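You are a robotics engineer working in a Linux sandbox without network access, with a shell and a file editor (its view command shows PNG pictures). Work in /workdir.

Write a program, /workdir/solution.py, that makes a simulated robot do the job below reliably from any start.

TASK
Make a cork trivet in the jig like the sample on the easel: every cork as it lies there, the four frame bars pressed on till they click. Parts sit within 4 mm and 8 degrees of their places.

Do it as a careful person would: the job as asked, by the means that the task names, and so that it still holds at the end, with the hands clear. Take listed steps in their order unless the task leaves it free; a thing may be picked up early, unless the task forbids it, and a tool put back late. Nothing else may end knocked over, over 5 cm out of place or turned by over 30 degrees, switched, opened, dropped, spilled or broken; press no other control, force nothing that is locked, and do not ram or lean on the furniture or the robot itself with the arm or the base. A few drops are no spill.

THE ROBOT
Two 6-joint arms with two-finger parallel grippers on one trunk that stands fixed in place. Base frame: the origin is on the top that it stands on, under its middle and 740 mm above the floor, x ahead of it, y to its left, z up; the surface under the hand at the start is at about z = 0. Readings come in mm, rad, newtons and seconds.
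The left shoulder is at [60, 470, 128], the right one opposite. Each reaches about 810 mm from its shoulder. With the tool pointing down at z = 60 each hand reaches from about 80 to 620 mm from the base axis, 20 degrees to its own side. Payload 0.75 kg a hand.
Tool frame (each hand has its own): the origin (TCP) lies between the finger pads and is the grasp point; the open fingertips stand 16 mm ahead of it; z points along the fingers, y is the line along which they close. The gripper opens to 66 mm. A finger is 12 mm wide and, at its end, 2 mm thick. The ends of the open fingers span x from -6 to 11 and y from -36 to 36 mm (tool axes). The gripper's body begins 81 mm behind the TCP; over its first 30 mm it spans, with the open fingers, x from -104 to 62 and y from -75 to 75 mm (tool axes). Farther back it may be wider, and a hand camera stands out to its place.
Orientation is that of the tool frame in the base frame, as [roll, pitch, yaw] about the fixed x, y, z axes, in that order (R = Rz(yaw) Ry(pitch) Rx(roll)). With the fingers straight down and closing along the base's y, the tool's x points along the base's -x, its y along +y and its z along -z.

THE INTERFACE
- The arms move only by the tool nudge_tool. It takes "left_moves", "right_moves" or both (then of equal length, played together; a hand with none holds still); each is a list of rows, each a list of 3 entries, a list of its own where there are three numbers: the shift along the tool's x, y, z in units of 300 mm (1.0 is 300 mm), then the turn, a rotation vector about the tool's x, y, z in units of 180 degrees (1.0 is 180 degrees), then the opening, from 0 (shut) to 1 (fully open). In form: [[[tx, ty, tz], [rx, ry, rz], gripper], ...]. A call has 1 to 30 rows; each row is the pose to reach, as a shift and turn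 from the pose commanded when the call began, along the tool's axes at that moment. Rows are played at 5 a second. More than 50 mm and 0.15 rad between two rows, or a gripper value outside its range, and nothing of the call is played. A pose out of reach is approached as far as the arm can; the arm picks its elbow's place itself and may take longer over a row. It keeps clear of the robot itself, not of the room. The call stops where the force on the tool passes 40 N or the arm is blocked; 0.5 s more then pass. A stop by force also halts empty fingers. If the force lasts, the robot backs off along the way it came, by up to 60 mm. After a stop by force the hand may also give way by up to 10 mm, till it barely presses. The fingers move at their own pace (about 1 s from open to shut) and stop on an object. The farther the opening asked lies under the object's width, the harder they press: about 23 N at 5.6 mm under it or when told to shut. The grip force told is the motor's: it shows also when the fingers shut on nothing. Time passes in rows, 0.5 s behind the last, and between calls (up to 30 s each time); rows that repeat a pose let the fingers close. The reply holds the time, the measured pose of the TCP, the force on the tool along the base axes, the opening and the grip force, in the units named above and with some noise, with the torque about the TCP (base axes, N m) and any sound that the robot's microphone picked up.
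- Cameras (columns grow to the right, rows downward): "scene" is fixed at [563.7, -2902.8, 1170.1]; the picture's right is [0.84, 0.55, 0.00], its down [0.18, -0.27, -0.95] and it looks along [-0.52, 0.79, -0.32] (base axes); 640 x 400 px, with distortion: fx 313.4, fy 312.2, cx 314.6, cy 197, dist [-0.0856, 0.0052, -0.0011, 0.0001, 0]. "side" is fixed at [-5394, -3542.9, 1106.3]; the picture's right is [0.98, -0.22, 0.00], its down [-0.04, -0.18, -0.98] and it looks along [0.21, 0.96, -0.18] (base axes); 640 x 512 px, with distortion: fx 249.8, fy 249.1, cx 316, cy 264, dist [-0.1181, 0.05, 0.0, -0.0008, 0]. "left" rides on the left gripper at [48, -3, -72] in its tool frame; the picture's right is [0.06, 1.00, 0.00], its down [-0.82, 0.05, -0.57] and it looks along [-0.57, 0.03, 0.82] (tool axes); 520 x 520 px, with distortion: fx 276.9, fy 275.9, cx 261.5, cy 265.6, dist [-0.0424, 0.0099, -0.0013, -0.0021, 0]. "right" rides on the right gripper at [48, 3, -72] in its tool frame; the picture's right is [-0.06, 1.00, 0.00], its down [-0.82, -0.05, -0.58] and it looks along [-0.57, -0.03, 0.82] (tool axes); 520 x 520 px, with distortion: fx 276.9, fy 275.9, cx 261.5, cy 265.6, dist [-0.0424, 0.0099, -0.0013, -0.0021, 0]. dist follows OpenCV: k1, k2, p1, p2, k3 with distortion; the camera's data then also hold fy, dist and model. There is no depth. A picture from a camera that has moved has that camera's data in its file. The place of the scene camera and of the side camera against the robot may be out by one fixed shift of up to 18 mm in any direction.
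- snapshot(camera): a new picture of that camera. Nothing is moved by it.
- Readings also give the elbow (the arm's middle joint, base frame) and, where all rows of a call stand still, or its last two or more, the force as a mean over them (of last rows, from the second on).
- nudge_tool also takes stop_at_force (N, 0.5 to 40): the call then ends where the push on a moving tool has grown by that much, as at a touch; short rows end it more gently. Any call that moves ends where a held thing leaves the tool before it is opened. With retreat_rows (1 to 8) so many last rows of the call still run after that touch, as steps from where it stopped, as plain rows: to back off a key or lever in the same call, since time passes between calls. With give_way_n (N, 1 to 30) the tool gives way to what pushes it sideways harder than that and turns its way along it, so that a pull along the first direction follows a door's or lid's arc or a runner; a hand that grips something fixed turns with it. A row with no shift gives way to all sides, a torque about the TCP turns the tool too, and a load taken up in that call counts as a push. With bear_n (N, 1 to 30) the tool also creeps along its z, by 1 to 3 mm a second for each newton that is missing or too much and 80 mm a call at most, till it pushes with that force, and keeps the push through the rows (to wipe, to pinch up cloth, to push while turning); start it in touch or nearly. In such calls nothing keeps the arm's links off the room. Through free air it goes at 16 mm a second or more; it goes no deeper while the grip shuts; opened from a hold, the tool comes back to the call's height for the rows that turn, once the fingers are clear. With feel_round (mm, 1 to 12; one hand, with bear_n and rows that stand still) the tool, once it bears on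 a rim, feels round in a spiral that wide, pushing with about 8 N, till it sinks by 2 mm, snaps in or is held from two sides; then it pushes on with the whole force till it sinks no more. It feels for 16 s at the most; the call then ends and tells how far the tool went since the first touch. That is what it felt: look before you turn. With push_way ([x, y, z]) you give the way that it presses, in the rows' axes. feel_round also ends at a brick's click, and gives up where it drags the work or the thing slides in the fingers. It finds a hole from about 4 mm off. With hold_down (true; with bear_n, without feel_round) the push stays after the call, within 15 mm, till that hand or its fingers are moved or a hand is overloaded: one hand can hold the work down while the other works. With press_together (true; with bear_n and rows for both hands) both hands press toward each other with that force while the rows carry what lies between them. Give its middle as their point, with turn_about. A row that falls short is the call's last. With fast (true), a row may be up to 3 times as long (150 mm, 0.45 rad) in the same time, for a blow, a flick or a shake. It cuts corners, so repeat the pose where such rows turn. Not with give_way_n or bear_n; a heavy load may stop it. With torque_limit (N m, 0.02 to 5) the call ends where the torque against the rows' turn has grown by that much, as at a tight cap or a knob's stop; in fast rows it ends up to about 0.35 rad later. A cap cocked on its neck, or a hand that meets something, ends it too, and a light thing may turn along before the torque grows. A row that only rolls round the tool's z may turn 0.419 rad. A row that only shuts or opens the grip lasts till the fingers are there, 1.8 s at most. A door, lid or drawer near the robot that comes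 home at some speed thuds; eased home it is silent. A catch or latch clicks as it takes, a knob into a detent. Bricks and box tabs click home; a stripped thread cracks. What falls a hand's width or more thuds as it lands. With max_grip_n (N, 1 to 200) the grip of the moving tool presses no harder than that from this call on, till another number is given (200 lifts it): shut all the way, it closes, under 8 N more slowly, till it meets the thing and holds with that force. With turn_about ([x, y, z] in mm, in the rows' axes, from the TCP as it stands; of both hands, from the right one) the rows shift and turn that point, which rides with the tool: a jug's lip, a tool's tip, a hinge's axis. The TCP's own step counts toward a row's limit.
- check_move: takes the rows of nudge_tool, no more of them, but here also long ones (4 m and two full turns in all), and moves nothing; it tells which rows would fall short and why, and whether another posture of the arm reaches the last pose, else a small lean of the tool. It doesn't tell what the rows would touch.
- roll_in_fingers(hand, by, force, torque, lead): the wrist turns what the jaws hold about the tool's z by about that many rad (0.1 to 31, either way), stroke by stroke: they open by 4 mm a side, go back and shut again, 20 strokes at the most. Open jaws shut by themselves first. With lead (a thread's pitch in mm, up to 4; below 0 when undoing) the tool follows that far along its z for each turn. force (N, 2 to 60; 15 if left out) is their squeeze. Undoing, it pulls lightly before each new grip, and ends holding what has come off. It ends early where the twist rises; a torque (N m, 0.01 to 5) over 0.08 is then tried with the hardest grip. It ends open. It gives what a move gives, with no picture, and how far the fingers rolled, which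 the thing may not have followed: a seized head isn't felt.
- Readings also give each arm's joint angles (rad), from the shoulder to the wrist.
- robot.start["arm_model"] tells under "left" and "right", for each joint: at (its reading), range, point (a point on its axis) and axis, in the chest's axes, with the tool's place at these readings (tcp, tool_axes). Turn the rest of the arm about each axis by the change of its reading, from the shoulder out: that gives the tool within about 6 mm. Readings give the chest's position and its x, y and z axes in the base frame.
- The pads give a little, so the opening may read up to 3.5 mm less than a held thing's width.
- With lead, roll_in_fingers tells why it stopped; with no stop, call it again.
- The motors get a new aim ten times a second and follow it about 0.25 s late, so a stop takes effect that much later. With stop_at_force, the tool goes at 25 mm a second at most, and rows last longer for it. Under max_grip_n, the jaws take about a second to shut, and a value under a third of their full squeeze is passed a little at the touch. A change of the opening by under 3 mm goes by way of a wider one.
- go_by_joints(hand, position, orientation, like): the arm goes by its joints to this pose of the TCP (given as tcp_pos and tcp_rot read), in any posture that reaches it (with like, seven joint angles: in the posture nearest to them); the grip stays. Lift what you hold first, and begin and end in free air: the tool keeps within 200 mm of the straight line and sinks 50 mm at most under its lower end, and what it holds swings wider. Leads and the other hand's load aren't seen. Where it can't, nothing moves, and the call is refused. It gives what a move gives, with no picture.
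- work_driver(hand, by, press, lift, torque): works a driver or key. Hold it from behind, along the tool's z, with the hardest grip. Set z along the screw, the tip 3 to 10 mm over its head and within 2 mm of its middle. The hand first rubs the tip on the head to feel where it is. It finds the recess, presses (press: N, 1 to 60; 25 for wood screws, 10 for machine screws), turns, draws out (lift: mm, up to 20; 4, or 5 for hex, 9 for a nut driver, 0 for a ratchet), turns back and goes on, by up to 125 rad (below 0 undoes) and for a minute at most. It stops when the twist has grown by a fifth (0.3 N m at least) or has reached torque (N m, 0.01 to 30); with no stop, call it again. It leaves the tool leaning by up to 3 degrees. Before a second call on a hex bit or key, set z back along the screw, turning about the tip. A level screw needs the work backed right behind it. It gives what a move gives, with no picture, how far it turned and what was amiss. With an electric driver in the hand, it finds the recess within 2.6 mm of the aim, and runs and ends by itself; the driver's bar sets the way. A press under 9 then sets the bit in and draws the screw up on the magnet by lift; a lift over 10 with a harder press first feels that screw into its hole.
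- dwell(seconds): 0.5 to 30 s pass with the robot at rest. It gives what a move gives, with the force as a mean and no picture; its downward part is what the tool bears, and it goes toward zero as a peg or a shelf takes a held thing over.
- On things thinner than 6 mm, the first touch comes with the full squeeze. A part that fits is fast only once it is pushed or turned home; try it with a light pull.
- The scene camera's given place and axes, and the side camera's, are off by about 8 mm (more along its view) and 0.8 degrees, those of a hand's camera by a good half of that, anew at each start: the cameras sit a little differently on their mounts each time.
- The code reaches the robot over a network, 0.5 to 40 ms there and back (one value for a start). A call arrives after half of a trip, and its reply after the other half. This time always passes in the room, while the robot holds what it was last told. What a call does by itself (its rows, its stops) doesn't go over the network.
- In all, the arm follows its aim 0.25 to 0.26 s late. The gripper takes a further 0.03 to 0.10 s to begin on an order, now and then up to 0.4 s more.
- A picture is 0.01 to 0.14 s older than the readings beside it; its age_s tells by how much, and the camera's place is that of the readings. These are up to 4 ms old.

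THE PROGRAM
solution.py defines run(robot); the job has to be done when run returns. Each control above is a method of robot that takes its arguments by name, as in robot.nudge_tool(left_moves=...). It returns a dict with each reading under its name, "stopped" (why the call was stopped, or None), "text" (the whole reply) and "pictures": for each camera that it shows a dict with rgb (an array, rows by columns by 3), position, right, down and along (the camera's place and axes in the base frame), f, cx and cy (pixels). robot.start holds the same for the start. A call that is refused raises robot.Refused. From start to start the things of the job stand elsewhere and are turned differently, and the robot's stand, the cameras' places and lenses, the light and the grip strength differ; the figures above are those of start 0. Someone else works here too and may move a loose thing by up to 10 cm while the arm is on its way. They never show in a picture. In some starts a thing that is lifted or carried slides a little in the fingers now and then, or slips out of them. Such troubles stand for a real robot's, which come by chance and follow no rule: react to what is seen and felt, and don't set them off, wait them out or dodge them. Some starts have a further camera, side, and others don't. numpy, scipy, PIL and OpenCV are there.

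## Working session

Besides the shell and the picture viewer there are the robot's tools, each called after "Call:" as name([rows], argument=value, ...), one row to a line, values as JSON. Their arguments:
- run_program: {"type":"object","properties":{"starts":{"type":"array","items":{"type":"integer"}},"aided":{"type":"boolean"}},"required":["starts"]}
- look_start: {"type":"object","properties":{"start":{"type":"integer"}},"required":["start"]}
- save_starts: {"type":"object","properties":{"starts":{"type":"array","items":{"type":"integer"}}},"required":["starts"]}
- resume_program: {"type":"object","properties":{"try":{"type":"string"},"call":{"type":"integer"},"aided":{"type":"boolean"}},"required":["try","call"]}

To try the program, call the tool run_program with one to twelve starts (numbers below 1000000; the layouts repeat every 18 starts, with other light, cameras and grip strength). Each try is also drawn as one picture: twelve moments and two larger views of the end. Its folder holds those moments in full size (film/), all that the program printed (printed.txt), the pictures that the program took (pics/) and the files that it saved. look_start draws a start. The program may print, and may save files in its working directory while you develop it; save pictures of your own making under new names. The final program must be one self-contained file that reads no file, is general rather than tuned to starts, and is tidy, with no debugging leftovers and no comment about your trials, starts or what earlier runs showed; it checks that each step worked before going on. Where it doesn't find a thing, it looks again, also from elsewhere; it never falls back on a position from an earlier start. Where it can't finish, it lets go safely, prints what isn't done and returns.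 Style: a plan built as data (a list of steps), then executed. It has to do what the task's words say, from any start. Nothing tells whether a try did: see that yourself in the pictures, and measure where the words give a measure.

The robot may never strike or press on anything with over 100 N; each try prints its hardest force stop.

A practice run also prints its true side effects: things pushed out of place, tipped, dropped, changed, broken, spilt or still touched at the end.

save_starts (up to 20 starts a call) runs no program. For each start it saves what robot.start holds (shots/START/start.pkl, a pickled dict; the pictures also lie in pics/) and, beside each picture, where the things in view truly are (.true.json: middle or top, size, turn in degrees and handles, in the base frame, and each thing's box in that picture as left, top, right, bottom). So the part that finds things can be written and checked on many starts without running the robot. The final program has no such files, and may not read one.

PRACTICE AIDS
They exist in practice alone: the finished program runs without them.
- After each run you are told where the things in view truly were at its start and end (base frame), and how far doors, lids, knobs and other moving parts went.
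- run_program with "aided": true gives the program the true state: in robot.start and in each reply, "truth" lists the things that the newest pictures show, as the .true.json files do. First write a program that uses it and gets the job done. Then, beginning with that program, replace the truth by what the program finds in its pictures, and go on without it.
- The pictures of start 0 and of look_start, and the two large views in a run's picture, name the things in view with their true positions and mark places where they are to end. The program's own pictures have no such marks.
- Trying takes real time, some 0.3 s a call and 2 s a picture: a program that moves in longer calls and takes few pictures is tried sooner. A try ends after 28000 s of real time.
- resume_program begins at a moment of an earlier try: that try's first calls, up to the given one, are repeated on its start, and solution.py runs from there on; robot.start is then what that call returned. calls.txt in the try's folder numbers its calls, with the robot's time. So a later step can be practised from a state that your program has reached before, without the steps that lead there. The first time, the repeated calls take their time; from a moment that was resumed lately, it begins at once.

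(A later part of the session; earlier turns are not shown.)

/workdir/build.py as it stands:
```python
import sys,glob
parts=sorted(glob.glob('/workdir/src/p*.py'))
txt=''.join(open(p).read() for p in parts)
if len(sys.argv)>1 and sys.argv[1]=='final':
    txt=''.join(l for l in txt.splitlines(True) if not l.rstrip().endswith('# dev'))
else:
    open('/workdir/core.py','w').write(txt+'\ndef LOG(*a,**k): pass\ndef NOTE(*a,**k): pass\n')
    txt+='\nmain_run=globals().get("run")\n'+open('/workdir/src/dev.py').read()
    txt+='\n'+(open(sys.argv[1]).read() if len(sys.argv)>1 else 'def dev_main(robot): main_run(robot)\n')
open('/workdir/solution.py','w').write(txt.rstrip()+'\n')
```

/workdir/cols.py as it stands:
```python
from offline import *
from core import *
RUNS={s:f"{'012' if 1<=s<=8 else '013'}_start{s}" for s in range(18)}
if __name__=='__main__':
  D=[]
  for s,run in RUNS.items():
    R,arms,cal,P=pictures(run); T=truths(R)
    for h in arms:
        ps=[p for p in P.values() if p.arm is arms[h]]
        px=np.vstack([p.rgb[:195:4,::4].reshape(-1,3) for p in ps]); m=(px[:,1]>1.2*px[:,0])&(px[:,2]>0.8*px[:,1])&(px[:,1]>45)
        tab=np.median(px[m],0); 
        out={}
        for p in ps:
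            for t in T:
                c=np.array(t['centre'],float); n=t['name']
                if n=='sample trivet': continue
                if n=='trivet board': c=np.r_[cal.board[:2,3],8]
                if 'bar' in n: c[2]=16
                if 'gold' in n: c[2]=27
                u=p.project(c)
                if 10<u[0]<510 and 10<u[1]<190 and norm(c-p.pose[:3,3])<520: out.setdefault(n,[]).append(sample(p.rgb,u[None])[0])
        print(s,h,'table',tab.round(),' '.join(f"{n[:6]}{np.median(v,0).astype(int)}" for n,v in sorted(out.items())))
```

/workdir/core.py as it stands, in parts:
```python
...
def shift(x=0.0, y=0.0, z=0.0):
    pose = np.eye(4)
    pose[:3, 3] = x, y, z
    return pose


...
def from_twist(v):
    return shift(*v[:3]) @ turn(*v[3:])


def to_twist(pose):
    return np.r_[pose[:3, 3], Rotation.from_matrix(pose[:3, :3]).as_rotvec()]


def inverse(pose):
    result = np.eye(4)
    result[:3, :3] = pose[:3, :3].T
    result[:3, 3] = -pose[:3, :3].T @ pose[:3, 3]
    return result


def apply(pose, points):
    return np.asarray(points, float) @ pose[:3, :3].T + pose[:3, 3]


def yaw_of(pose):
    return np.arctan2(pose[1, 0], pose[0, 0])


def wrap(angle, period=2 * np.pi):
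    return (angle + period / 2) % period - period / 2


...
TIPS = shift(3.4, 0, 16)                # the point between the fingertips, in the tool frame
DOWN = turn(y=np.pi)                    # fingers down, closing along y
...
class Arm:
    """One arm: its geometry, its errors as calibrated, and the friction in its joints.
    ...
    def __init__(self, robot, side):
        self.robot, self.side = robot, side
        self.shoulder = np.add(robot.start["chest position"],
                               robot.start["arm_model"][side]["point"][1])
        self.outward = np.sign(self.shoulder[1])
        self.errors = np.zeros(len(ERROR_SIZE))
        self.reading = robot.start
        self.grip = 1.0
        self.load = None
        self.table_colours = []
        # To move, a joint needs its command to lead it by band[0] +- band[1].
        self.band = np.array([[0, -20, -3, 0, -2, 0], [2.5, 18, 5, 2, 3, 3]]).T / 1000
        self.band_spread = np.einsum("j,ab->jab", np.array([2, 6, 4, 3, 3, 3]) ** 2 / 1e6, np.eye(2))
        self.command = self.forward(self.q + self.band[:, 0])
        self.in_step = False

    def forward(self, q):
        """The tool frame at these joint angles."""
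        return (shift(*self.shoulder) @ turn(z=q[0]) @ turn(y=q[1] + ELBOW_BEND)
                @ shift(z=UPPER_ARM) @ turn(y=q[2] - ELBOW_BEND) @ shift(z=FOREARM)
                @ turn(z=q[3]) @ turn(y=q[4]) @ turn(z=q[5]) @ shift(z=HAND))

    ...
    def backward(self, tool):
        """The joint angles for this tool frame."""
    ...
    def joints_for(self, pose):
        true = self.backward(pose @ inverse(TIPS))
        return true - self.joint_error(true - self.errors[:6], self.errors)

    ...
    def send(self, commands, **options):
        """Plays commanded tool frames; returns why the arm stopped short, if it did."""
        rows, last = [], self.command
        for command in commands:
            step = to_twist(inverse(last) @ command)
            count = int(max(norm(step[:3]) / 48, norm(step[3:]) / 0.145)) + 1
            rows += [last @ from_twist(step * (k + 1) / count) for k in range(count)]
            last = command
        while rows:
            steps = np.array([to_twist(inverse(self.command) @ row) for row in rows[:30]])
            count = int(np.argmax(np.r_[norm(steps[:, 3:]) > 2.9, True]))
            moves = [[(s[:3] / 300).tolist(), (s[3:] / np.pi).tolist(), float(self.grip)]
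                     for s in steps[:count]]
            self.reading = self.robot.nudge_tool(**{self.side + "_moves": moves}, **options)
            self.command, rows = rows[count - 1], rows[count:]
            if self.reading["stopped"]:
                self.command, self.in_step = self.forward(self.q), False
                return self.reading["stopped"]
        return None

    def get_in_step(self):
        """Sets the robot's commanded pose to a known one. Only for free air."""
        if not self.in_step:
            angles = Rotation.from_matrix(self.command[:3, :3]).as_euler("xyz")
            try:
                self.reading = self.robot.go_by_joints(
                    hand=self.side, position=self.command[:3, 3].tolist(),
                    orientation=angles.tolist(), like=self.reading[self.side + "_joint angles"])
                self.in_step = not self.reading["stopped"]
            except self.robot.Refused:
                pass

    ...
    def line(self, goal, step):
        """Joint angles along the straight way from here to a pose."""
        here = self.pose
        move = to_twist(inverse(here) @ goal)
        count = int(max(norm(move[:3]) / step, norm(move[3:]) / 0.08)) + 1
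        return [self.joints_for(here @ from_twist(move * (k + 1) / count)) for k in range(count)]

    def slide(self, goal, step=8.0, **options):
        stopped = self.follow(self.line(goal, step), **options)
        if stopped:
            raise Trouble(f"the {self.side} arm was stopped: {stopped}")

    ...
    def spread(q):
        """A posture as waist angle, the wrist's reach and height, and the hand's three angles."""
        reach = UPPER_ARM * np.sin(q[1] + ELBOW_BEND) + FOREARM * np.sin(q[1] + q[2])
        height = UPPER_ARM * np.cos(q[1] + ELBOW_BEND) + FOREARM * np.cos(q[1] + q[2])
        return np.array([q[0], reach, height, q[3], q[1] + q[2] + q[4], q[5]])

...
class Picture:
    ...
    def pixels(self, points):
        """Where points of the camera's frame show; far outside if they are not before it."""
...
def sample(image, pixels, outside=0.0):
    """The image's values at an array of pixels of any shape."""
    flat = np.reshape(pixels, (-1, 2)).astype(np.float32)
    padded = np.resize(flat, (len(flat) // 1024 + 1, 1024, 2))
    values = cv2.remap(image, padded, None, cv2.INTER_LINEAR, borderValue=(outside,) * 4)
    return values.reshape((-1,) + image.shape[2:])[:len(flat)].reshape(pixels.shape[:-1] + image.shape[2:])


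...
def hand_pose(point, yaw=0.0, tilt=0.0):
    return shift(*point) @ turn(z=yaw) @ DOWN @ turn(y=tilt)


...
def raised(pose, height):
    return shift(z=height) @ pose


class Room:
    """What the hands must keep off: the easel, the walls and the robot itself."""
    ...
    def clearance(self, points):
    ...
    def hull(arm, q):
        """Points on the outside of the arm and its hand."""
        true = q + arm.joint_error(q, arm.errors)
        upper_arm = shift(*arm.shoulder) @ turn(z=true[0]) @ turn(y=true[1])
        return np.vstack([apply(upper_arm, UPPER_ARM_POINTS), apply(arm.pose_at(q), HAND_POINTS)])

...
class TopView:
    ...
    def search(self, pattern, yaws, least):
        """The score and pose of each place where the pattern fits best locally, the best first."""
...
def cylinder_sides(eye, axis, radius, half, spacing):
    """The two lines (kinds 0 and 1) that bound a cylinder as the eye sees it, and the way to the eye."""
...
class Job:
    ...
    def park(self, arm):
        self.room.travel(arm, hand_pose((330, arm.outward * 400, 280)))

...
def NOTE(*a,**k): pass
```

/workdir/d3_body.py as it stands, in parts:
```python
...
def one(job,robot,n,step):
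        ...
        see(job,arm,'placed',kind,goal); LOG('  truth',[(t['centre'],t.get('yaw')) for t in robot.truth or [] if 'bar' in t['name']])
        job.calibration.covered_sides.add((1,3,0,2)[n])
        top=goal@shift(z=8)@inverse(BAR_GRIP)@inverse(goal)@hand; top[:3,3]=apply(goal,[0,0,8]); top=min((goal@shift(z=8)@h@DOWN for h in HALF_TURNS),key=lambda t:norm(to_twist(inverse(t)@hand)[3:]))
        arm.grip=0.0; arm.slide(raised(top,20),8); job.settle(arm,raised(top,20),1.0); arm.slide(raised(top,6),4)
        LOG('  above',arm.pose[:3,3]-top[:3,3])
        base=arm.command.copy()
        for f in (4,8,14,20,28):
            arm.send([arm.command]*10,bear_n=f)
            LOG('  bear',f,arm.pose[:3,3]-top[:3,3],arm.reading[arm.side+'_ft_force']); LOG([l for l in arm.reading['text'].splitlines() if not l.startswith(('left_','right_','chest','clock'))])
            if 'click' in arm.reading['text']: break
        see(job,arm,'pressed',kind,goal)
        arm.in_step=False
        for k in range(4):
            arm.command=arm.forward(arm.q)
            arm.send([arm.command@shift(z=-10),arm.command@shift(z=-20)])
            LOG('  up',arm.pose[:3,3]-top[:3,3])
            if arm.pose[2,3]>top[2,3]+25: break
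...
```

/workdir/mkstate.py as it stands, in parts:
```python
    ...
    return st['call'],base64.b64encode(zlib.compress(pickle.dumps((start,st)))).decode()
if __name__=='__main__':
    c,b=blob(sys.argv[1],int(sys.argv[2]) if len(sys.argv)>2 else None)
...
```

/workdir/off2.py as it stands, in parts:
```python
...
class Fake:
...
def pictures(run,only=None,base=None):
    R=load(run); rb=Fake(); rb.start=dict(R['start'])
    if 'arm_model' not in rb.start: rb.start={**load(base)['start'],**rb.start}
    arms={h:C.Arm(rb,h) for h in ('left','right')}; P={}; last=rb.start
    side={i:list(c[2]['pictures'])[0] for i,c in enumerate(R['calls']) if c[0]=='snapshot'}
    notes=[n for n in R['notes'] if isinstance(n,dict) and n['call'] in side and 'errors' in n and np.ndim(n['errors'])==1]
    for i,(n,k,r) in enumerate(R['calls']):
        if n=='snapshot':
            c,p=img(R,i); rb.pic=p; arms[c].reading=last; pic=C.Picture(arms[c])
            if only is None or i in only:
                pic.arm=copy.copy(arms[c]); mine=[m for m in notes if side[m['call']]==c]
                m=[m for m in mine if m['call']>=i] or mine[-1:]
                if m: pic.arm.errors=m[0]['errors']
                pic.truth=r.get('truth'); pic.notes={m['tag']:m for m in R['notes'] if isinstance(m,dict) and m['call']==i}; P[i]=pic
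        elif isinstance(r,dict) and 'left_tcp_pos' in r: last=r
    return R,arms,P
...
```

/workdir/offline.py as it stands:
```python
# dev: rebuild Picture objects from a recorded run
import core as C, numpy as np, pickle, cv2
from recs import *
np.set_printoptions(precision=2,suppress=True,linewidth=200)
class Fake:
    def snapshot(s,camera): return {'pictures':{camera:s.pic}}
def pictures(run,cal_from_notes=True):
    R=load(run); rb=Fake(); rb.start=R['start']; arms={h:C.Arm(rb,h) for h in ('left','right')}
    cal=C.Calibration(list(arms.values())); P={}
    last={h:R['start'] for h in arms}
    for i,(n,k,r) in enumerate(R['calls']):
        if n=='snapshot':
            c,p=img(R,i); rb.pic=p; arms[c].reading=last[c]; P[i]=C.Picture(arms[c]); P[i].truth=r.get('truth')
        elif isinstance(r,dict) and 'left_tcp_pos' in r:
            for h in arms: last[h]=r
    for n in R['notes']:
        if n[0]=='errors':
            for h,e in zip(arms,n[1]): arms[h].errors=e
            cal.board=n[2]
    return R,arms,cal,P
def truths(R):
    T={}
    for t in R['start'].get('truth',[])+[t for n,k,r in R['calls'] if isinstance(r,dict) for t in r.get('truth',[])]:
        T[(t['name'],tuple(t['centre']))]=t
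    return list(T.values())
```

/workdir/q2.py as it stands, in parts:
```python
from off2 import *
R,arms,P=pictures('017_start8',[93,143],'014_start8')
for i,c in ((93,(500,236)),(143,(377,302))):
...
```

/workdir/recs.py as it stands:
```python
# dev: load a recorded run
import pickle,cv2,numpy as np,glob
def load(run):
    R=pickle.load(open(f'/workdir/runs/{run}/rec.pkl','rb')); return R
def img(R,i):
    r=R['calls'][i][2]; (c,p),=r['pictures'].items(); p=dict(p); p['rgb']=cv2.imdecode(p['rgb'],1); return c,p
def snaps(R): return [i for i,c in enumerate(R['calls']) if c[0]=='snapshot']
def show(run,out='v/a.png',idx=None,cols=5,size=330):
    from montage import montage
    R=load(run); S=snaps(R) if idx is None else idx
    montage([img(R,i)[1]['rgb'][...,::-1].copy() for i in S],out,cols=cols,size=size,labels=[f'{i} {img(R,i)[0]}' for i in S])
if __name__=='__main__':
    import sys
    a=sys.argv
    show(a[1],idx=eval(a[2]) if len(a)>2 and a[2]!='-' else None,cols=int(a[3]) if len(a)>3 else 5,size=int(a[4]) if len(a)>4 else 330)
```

View /workdir/v/a.png

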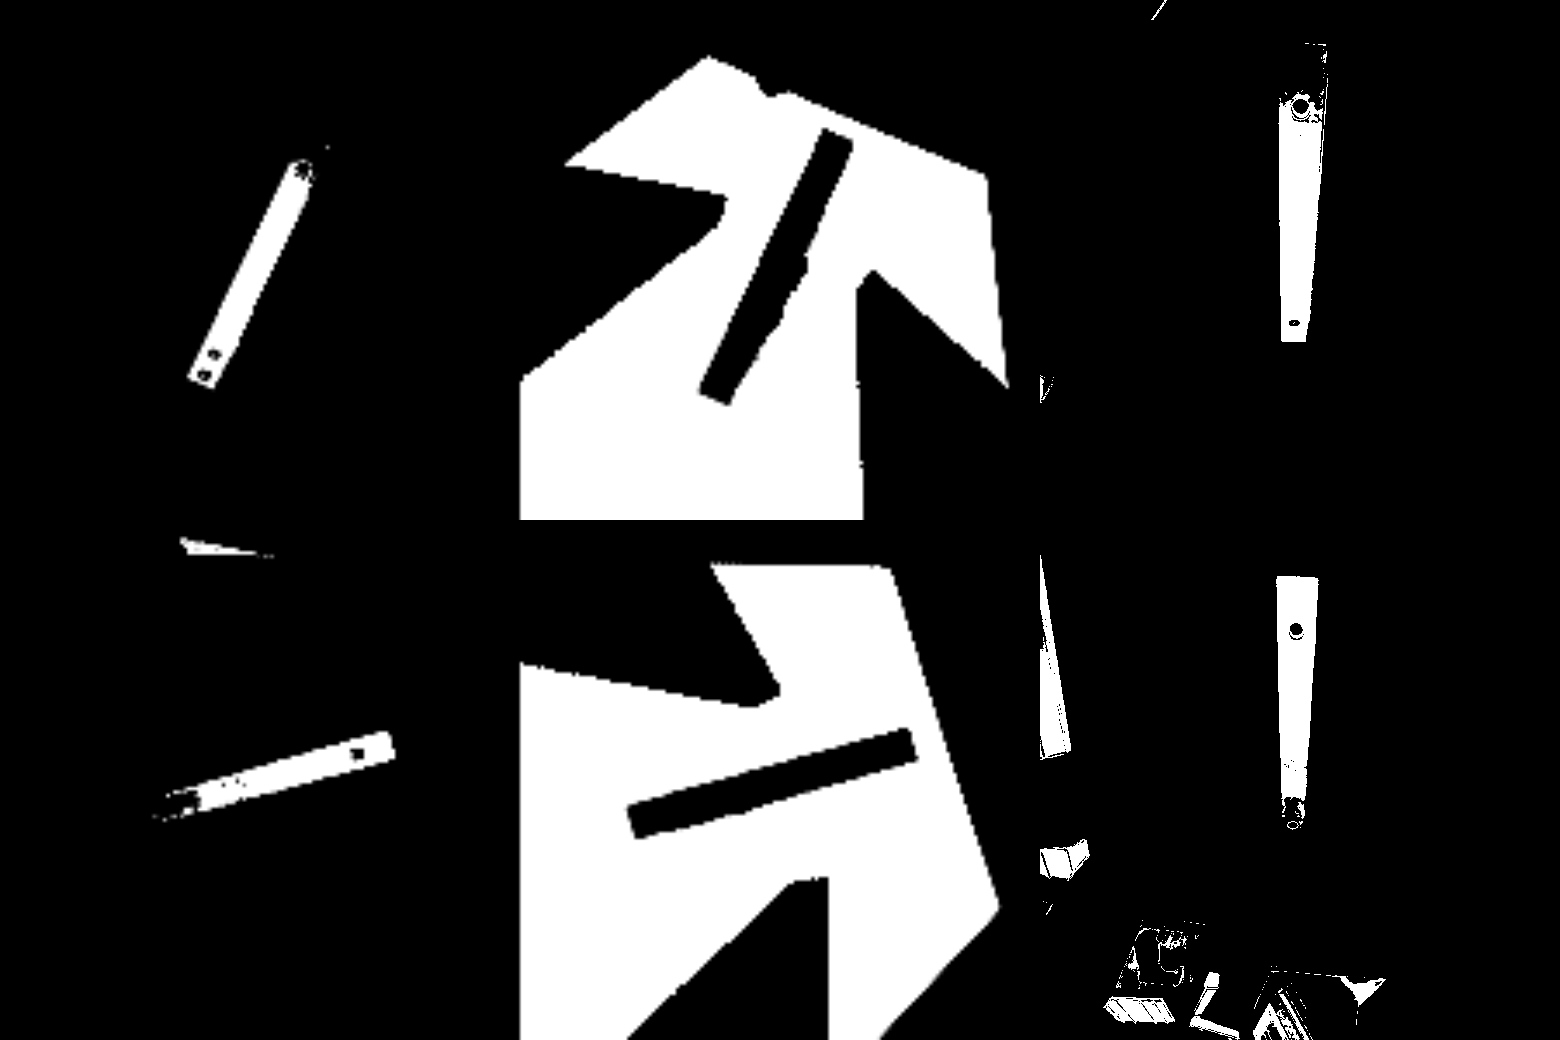

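```bash
cd /workdir; cat > q3.py <<'E'
from off2 import *
R,arms,P=pictures('014_start8')
rows=[]
for i,p in P.items():
    n=p.notes.get('lying')
    if n and n['kind'] in C.CORKS:
        pose=n['fit']; eye=C.inverse(pose)[:3,3]
        _,t,s=C.cylinder_sides(eye,(0,1,0),12,20,2)
        a=np.linspace(-1.7,1.7,69)[:,None,None]; y=np.arange(-26,26.01,0.25)[None,:,None]
        pts=12*(np.cos(a)*t+np.sin(a)*s)+y*np.array([0,1,0])
        im=C.sample(p.rgb,p.pixels(C.apply(pose,pts))); rows.append(im)
        prof=im[20:49].mean(0)[:,0]; yy=y.ravel()
        lo=[yy[m][np.argmin(prof[m])] for m in ((yy>-20)&(yy<-12),(yy<20)&(yy>12))]
        print(i,n['kind'],lo,im[20:49].mean(0)[[104,104+68]].round())
im=np.vstack([np.hstack(rows[k:k+4]) for k in (0,4,8)])
cv2.imwrite('v/a.png',cv2.resize(np.clip(im,0,255).astype(np.uint8)[...,::-1],None,fx=1.8,fy=2.6))
E
python3 q3.py
```

```text
46 red [np.float64(-17.0), np.float64(16.75)] [[114.  46.  58.]
 [ 83.  49.  43.]]
68 red [np.float64(-17.0), np.float64(16.75)] [[118.  47.  60.]
 [ 88.  51.  45.]]
91 red [np.float64(-17.0), np.float64(16.75)] [[122.  49.  61.]
 [ 95.  56.  49.]]
116 red [np.float64(-17.0), np.float64(16.75)] [[126.  51.  64.]
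 [ 96.  57.  51.]]
138 pale [np.float64(-17.0), np.float64(16.5)] [[253. 207. 132.]
 [145. 100.  67.]]
158 pale [np.float64(-17.0), np.float64(16.75)] [[260. 219. 140.]
 [143.  97.  66.]]
176 pale [np.float64(-17.0), np.float64(16.5)] [[248. 201. 127.]
 [138.  95.  63.]]
195 pale [np.float64(-17.0), np.float64(16.75)] [[255. 209. 133.]
 [137.  93.  62.]]
219 pale [np.float64(-17.0), np.float64(16.75)] [[239. 192. 120.]
 [128.  87.  58.]]
241 pale [np.float64(-17.0), np.float64(16.75)] [[234. 186. 114.]
 [119.  80.  53.]]
262 pale [np.float64(-16.5), np.float64(17.0)] [[222. 174. 106.]
 [119.  77.  49.]]
286 pale [np.float64(-17.25), np.float64(16.5)] [[221. 175. 108.]
 [117.  79.  52.]]
```

View /workdir/v/a.png

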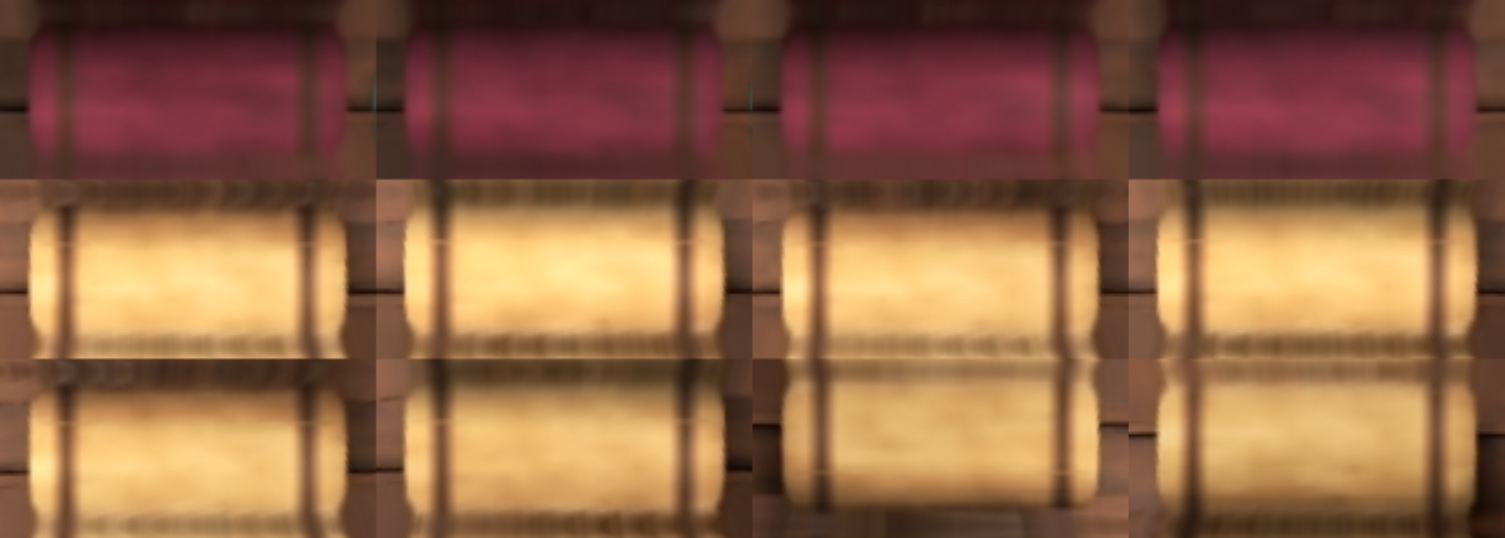

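```bash
cd /workdir; cat > d4.py <<'E'
def dev_main(robot):
    job=Job(robot)
    for arm in job.arms:
        arm.slide(raised(arm.pose,70),30); arm.get_in_step(); job.park(arm)
    arm=job.arms[0]; arm.slide(hand_pose((330,250,100)),30)
    def probe(tag,poses):
        via=[hand_pose((330,250,100),yaw_of(poses[0]@DOWN)*f) for f in (0.5,1)]
        steps=[to_twist(inverse(arm.command)@p@inverse(TIPS)) for p in via+poses]
        try: r=robot.check_move(left_moves=[[(s[:3]/300).tolist(),(s[3:]/np.pi).tolist(),1.0] for s in steps])
        except robot.Refused as e: return
        NOTE('probe',name=tag,poses=poses,text=r['text'],keys=list(r))
    for z in (17,65):
      for th in (-80,-20):
        u=np.array([np.cos(np.radians(th)),np.sin(np.radians(th))])
        for psi in range(-165,180,30):
            probe(('base',z,th,psi),[hand_pose((*(arm.shoulder[:2]+r*u),z),wrap(np.radians(th+psi))) for r in np.linspace(250,115,28)])
    for y in (-80,-30,20,80,140):
        for yaw in range(-165,180,30):
            probe(('trunk',17,y,yaw),[hand_pose((x,y,17),np.radians(yaw)) for x in np.linspace(215,80,28)])
E
python3 build.py d4.py
```

```text
(no output)
```

Call:
run_program(starts=[8])

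```text
start 8: the program ran to its end; ended at 14 s after 115 calls; force stops 0; side effects: none; picture: runs/018_start8/film.png
truly, at the start (base frame, mm): red cork middle [294.0, -273.0, 18.0], turned 10.0 degrees; red cork middle [283.0, -210.0, 18.0], turned 10.0 degrees; red cork middle [239.0, -283.0, 18.0], turned 10.0 degrees; red cork middle [228.0, -220.0, 18.0], turned 10.0 degrees; long frame bar middle [377.0, 302.0, 8.0], turned -76.0 degrees; long frame bar middle [500.0, 236.0, 8.0], turned 153.0 degrees; short frame bar middle [517.0, -281.0, 8.0], turned 46.0 degrees; short frame bar middle [397.0, -306.0, 8.0], turned 50.0 degrees; sample trivet middle [518.0, -108.0, 98.0], turned -88.0 degrees; trivet board middle [270.0, 0.0, 12.0], turned -90.0 degrees; cork rest middle [196.0, 246.0, 5.0], turned -92.0 degrees; cork rest middle [262.0, -247.0, 5.0], turned -80.0 degrees
truly, at the end (base frame, mm): red cork middle [294.0, -273.0, 18.0], turned 10.0 degrees; red cork middle [283.0, -210.0, 18.0], turned 10.0 degrees; red cork middle [239.0, -283.0, 18.0], turned 10.0 degrees; long frame bar middle [377.0, 302.0, 8.0], turned -76.0 degrees; long frame bar middle [500.0, 236.0, 8.0], turned 153.0 degrees; short frame bar middle [517.0, -281.0, 8.0], turned 46.0 degrees; short frame bar middle [397.0, -306.0, 8.0], turned 50.0 degrees; cork rest middle [196.0, 246.0, 5.0], turned -92.0 degrees; trivet board middle [270.0, 0.0, 12.0], turned -90.0 degrees; cork rest middle [262.0, -247.0, 5.0], turned -80.0 degrees; sample trivet middle [518.0, -108.0, 98.0], turned -88.0 degrees
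```

```bash
cd /workdir; python3 - <<'E'
from recs import *
R=load('018_start8'); N=R['notes']; print(len(N),N[0]['keys'])
for n in N[:3]+N[60:62]: print(n['name'],n['text'][:900],'\n')
E
```

```text
108 ['stopped', 'text', 'left hand would fall short', 'pictures']
('base', 17, -80, -165) left hand would fall short: row 3, 4, 5, 6, 7, 8, 9, 10, 11, 12, 13, 14, 15, 16, 17, 18, 19, 20, 21, 22, 23, 24, 25, 26, 27, 28, 29, 30 (row 3: joint 6 at its end (1 is at the shoulder); short by 92.0 mm and 0.0 rad; no clear posture reaches the last pose from here) 

('base', 17, -80, -135) left hand would fall short: row 2, 3, 4, 5, 6, 7, 8, 9, 10, 11, 12, 13, 14, 15, 16, 17, 18, 19, 20, 21, 22, 23, 24, 25, 26, 27, 28, 29, 30 (row 2: joint 6 at its end (1 is at the shoulder); short by 2.0 mm and 0.14 rad; no clear posture reaches the last pose from here) 

('base', 17, -80, -105) left hand would fall short: row 2, 3, 4, 5, 6, 7, 8, 9, 10, 11, 12, 13, 14, 15, 16, 17, 18, 19, 20, 21, 22, 23, 24, 25, 26, 27, 28, 29, 30 (row 2: joint 6 at its end (1 is at the shoulder); short by 3.0 mm and 0.681 rad; no clear posture reaches the last pose from here) 

('trunk', 17, -30, -165) every row is in reach 

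('trunk', 17, -30, -135) left hand would fall short: row 27, 28, 29, 30 (row 27: the arm would meet the robot's body; short by 3.0 mm and 0.0 rad; no clear posture reaches the last pose from here) 
```

```bash
cd /workdir; cat > q4.py <<'E'
from off2 import *
import re
R=load('018_start8'); rb=Fake(); rb.start=R['start']; arms=[C.Arm(rb,h) for h in('left','right')]; a=arms[0]
room=C.Room(arms); room.walls=[]
out={}
for n in R['notes']:
    m=re.search(r"\(row (\d+): ([^;]*);",n['text'])
    if not m: k=27; s='ok'
    else: k=int(m[1])-3; s='body' if 'body' in m[2] else m[2][:7]
    if k<0 or s not in('ok','body'): txt=f'{s[:7]:>12}'
    else:
        p=n['poses'][k]; d=np.hypot(*(p[:2,3]-a.shoulder[:2])) if n['name'][0]=='base' else p[0,3]
        txt=f"{s[0]}{d:4.0f}({room.clearance(room.hull(a,a.joints_for(p))):4.0f}) "
    out.setdefault(n['name'][:3],[]).append(f'{txt:>12}')
print(' '*20,''.join(f'{p:12d}' for p in range(-165,180,30)))
for k,v in out.items(): print(f'{str(k):20}',''.join(v))
E
python3 q4.py
```

```text
                             -165        -135        -105         -75         -45         -15          15          45          75         105         135         165
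('base', 17, -80)         joint 6     joint 6     joint 6b 160(  19) b 160(   5) b 135(  -4) b 135(  -4) b 160(   5) b 165(  23) b 160(  17) b 165(  25) b 145( -40) 
('base', 17, -20)         joint 6b 165(  25) b 175(  31) b 170(  28) b 170(  14) b 140(   1) b 135(  -4) b 160(   5) b 175(  32) b 170(  26) b 175(  32)      joint 6
('base', 65, -80)         joint 6     joint 6     joint 6b 145(   6) b 140( -15) b 120( -13) b 120( -13) b 135( -20) b 145(   6) b 145(   2) b 145(   9) b 125(  -8) 
('base', 65, -20)         joint 6b 140(   5) b 155(  12) b 155(  14) b 145( -10) b 125( -13) b 115( -13) b 135( -20) b 150(  10) b 155(  12) b 150(  14)      joint 6
('trunk', 17, -80)   o  80( -28) o  80( -18) o  80( -35) o  80( -15) o  80( -10) o  80( -15) o  80( -35) o  80( -18) o  80( -28)      joint 6     joint 6     joint 6
('trunk', 17, -30)   o  80( -34) b  95( -42) b  90( -38) b  85( -46) o  80( -43) o  80( -36) o  80( -40) b  90( -37) b  90( -32)      joint 6     joint 6     joint 6
('trunk', 17, 20)    b 115( -33) o  80( -41) b  95( -45) b  95( -35) b  90( -45) o  80( -42) o  80( -32) o  80( -43) b  90( -38)      joint 6     joint 6     joint 6
('trunk', 17, 80)    o  80( -25) b  90( -30) o  80( -25) o  80( -28) o  80( -18) o  80( -35) o  80( -15) o  80( -10) o  80( -15)      joint 6     joint 6     joint 6
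('trunk', 17, 140)   o  80(  28) o  80( -19) o  80( -19) o  80(  27) o  80(  23) o  80(  25) o  80(  11) o  80(  28) o  80(  28)      joint 6     joint 6     joint 6
```

```bash
cd /workdir; cat > leads.py <<'E'
# dev: commanded-minus-measured joint angles at the end of each call
from off2 import *
from scipy.spatial.transform import Rotation as Ro
def leads(run,base=None):
    R=load(run); rb=Fake(); rb.start=dict(R['start'])
    if 'arm_model' not in rb.start: rb.start={**load(base)['start'],**rb.start}
    arms={h:C.Arm(rb,h) for h in('left','right')}; cmd={}; out=[]; prev={h:arms[h].q for h in arms}
    for i,(n,k,r) in enumerate(R['calls']):
        if not isinstance(r,dict) or n not in('go_by_joints','nudge_tool'): continue
        h=k['hand'] if n=='go_by_joints' else 'left' if 'left_moves' in k else 'right'
        a=arms[h]; a.reading=r; q=a.q; path=None
        if n=='go_by_joints':
            T=C.shift(*k['position']); T[:3,:3]=Ro.from_euler('xyz',k['orientation']).as_matrix(); cmd[h]=T
        elif h in cmd:
            path=[a.backward(cmd[h])]+[a.backward(cmd[h]@C.from_twist(np.r_[np.array(m[0])*300,np.array(m[1])*np.pi])) for m in k[h+'_moves']]
            m=k[h+'_moves'][-1]; cmd[h]=cmd[h]@C.from_twist(np.r_[np.array(m[0])*300,np.array(m[1])*np.pi])
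        if r['stopped'] or 'out of reach' in r['text'] or 'bear_n' in k: cmd.pop(h,None)
        if h in cmd and path is not None: out.append(dict(i=i,h=h,q=q,dq=q-prev[h],lead=a.backward(cmd[h])-q,path=np.array(path),z=a.forward(q)[2,3],spread=a.spread(q),F=r[h+'_ft_force']))
        prev[h]=q
    return out
if __name__=='__main__':
    L=leads('014_start8')
    for j in (1,2):
      im=np.full((500,1500,3),255,np.uint8)
      for l in L:
        if abs(l['dq'][j])<0.002: col=(150,150,150)
        else: col=(0,0,255) if l['dq'][j]>0 else (255,0,0)
        x=int(l['spread'][1]*1.2)+(750 if l['h']=='right' else 0); y=int(150-l['lead'][j]*1000*5)
        cv2.circle(im,(x,y),3 if abs(l['dq'][j])<0.1 else 6,col,-1 if abs(l['dq'][j])<0.1 else 1)
      for v in range(-60,30,10): cv2.line(im,(0,150-v*5),(1500,150-v*5),(200,200,200)); cv2.putText(im,str(v),(0,150-v*5),0,0.4,(0,0,0))
      cv2.imwrite(f'v/l{j}.png',im)
    cv2.imwrite('v/a.png',np.vstack([cv2.imread(f'v/l{j}.png') for j in (1,2)]))
    R=load('017_start8'); print({k:v for k,v in R['calls'][76][2].items() if not k.startswith(('left','right','text','chest'))})
E
python3 leads.py
```

```text
{'stopped': None, 'clock': 557.1, 'heard': 'snap', 'truth': [{'name': 'pale cork', 'centre': [317.0, 40.0, 20.0], 'size': [24.0, 24.0, 44.0], 'yaw': 0.0, 'tilt': 90, 'foot_top_z': [7.0, 33.0]}, {'name': 'red cork', 'centre': [246.0, -36.0, 20.0], 'size': [24.0, 24.0, 44.0], 'yaw': 0.0, 'tilt': 90, 'foot_top_z': [6.0, 33.0]}, {'name': 'pale cork', 'centre': [222.0, -36.0, 20.0], 'size': [24.0, 24.0, 44.0], 'yaw': 0.0, 'tilt': 90, 'foot_top_z': [7.0, 33.0]}, {'name': 'pale cork', 'centre': [267.0, 39.0, 20.0], 'size': [24.0, 24.0, 44.0], 'yaw': 0.0, 'tilt': 90, 'foot_top_z': [7.0, 33.0]}, {'name': 'red cork', 'centre': [293.0, 38.0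, 20.0], 'size': [24.0, 24.0, 44.0], 'yaw': 0.0, 'tilt': 90, 'foot_top_z': [6.0, 33.0]}, {'name': 'pale cork', 'centre': [271.0, -36.0, 20.0], 'size': [24.0, 24.0, 44.0], 'yaw': 0.0, 'tilt': 90, 'foot_top_z': [7.0, 33.0]}, {'name': 'pale cork', 'centre': [232.0, 49.0, 20.0], 'size': [24.0, 24.0, 44.0], 'yaw': -90.0, 'tilt': 90, 'foot_top_z': [6.0, 33.0]}, {'name': 'red cork', 'centre': [307.0, -22.0, 20.0], 'size': [24.0, 24.0, 44.0], 'yaw': 90.0, 'tilt': 90, 'foot_top_z': [6.0, 34.0]}, {'name': 'pale cork', 'centre': [307.0, -46.0, 20.0], 'size': [24.0, 24.0, 44.0], 'yaw': -90.0, 'tilt': 90, 'foot_top_z': [6.0, 33.0]}, {'name': 'pale cork', 'centre': [228.0, -2.0, 20.0], 'size': [24.0, 24.0, 44.0], 'yaw': -90.0, 'tilt': 90, 'foot_top_z': [6.0, 33.0]}, {'name': 'red cork', 'centre': [232.0, 23.0, 20.0], 'size': [24.0, 24.0, 44.0], 'yaw': 90.0, 'tilt': 90, 'foot_top_z': [6.0, 33.0]}, {'name': 'gold capped cork', 'centre': [269.0, 2.0, 22.0], 'size': [26.0, 26.0, 27.0], 'yaw': -6.0, 'tilt': 0, 'foot_top_z': [8.0, 35.0]}, {'name': 'short frame bar', 'centre': [270.0, -68.0, 16.0], 'size': [18.0, 119.0, 16.0], 'yaw': 90.0, 'tilt': 0, 'foot_top_z': [8.0, 24.0]}, {'name': 'short frame bar', 'centre': [396.0, -306.0, 8.0], 'size': [18.0, 119.0, 16.0], 'yaw': 50.0, 'tilt': 0, 'foot_top_z': [0.0, 16.0]}, {'name': 'trivet board', 'centre': [269.0, 1.0, 12.0], 'size': [156.0, 156.0, 23.0], 'yaw': -90.0, 'tilt': 0, 'foot_top_z': [0.0, 23.0]}, {'name': 'cork rest', 'centre': [260.0, -249.0, 5.0], 'size': [128.0, 104.0, 9.0], 'yaw': -80.0, 'tilt': 0, 'foot_top_z': [0.0, 9.0]}], 'pictures': {}}
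```

View /workdir/v/a.png

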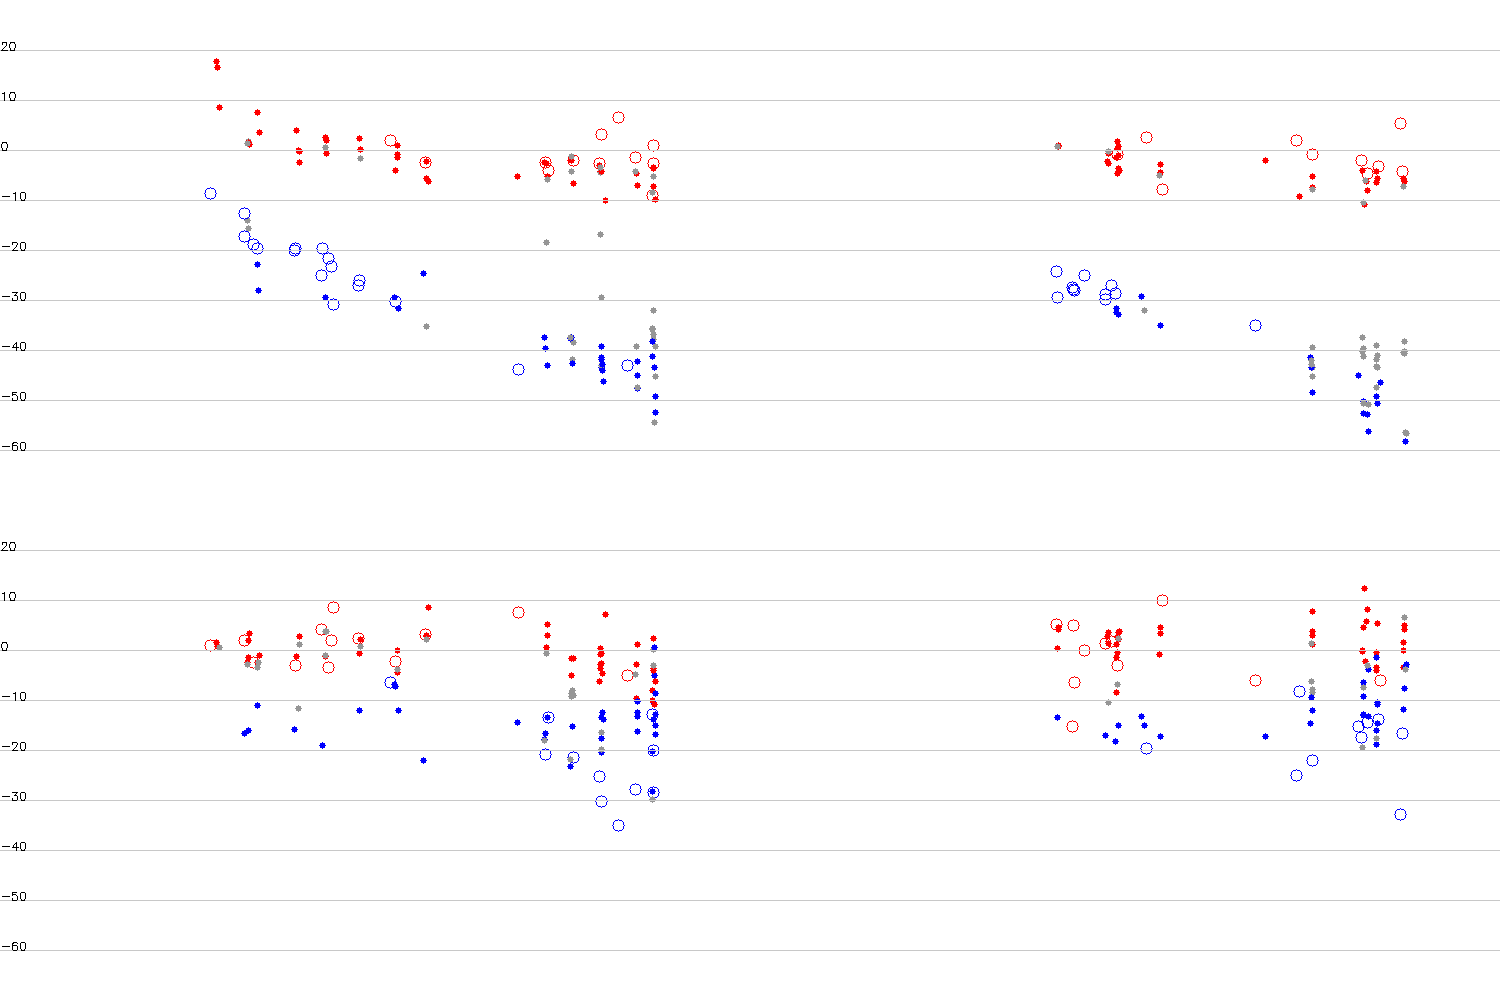

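```bash
cd /workdir; cat > q5.py <<'E'
from leads import *
import cols
from scipy.optimize import least_squares
for runs in (['014_start8'],['017_start8'],['012_start1','012_start2'],['013_start9','013_start10']):
  L=[l for r in runs for l in leads(r,'014_start8')]
  print(runs,len(L))
  for j in range(6):
    A=[];y=[];S=[]
    for l in L:
        d=np.diff(l['path'][:,j]); 
        if abs(l['dq'][j])<0.002 or l['z']<36: continue
        w=np.sign(l['dq'][j]); 
        if np.any(d*w<-0.003): continue
        q=l['q']; x=(l['spread'][1]-400)/1000 if j<2 else np.sin(q[1]+q[2])-0.9
        A.append([1,x,w,w*x]); y.append(l['lead'][j]*1000); S.append(abs(l['dq'][j])<0.15)
    A=np.array(A);y=np.array(y);S=np.array(S)
    s=least_squares(lambda v:np.r_[A@v-y,0.02*v[[1,3]]],np.zeros(4),loss='soft_l1',f_scale=2).x; r=A@s-y
    print('  ',j,len(y),s,'res small',np.median(abs(r[S])).round(1) if S.any() else '', 'big',np.median(abs(r[~S])).round(1) if (~S).any() else '')
E
python3 q5.py
```

```text
['014_start8'] 227
   0 81 [-0.3   5.83  2.63 -1.76] res small 1.1 big 1.7
   1 138 [-18.92 -55.32  17.07  30.82] res small 2.5 big 2.5
   2 159 [ -7.42  -1.54   7.83 -15.81] res small 2.8 big 4.1
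   3 105 [-0.5   2.37  0.78  4.64] res small 1.7 big 2.1
   4 151 [  0.54  -1.39   3.81 -12.21] res small 2.8 big 2.6
   5 127 [ 0.4  -7.53  3.89 -8.37] res small 2.4 big 3.1
['017_start8'] 112
   0 47 [ 0.62 -1.21  1.95  9.67] res small 1.2 big 1.9
   1 69 [-19.58 -57.95  16.62  25.43] res small 2.2 big 2.3
   2 70 [-6.22  5.32  7.09 -5.66] res small 3.9 big 2.6
   3 58 [  0.75 -21.1    2.24  -6.37] res small 2.0 big 2.8
   4 71 [-0.11  0.7   3.25 -0.23] res small 3.1 big 2.4
   5 81 [ -0.07  11.47   4.2  -14.2 ] res small 1.9 big 2.2
['012_start1', '012_start2'] 56
   0 48 [ 0.24 -6.48  2.36  0.44] res small 1.6 big 2.3
   1 56 [-17.97 -59.07  18.18  42.61] res small 2.9 big 2.1
   2 51 [-19.83 146.16   8.8    0.43] res small 3.4 big 3.1
   3 51 [ 0.09 -0.23 -0.4  35.06] res small 1.4 big 2.6
   4 45 [  0.48   3.72   8.98 -67.09] res small 2.5 big 2.6
   5 53 [ 1.55 -2.34  2.79 11.09] res small 3.1 big 3.2
['013_start9', '013_start10'] 56
   0 52 [ 0.16 -2.72  2.5  -5.43] res small 1.0 big 2.5
   1 52 [-19.84 -63.48  17.81  31.04] res small 3.1 big 4.5
   2 49 [  0.12 -91.14   8.9  -23.09] res small 4.2 big 5.9
   3 52 [ -2.28  21.24   3.04 -10.18] res small 1.6 big 1.4
   4 44 [ -1.64  21.23   5.21 -25.44] res small 3.0 big 3.4
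   5 55 [  2.31 -32.76   3.79 -21.92] res small 1.6 big 2.9
```

```bash
cd /workdir; python3 - <<'E'
from recs import *
for run in ('014_start8','017_start8','013_start9','013_start12','012_start3'):
    R=load(run)
    for i,(n,k,r) in enumerate(R['calls']):
        if isinstance(r,dict):
            for key in r:
                if 'reach' in key and not(run[:3]=='014' and i>291): print(run,i,len(k.get('left_moves',k.get('right_moves',[]))),repr(key),repr(r[key])[:150])
E
python3 - <<'E'
import sys; sys.path.insert(0,'/workdir')
from off2 import *
R,arms,P=pictures('014_start8',[321,327,329,337,339])
ims=[]
for i,c in ((321,(285,180)),(327,(285,225)),(329,(285,225)),(337,(281,190))):
    ims.append(cv2.resize(np.clip(P[i].rgb[c[1]-55:c[1]+55,c[0]-55:c[0]+55],0,255).astype(np.uint8)[...,::-1],(440,440),interpolation=cv2.INTER_CUBIC))
ims.append(cv2.resize(np.clip(P[339].rgb,0,255).astype(np.uint8)[...,::-1],(440,440)))
cv2.imwrite('/workdir/v/a.png',np.hstack(ims))
E
```

```text
014_start8 290 5 'left hand out of reach, approached as far as the arm can' "row 2 (row 2: the arm would meet the robot's body; short by 4.0 mm and 0.0 rad)"
014_start8 291 8 'left hand out of reach, approached as far as the arm can' "row 7 (row 7: the arm would meet the robot's body; short by 4.0 mm and 0.0 rad)"
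013_start9 3 3 'right hand out of reach, approached as far as the arm can' 'row 3 (row 3: joint 5 at its end (1 is at the shoulder); short by 12.0 mm and 0.0 rad)'
```

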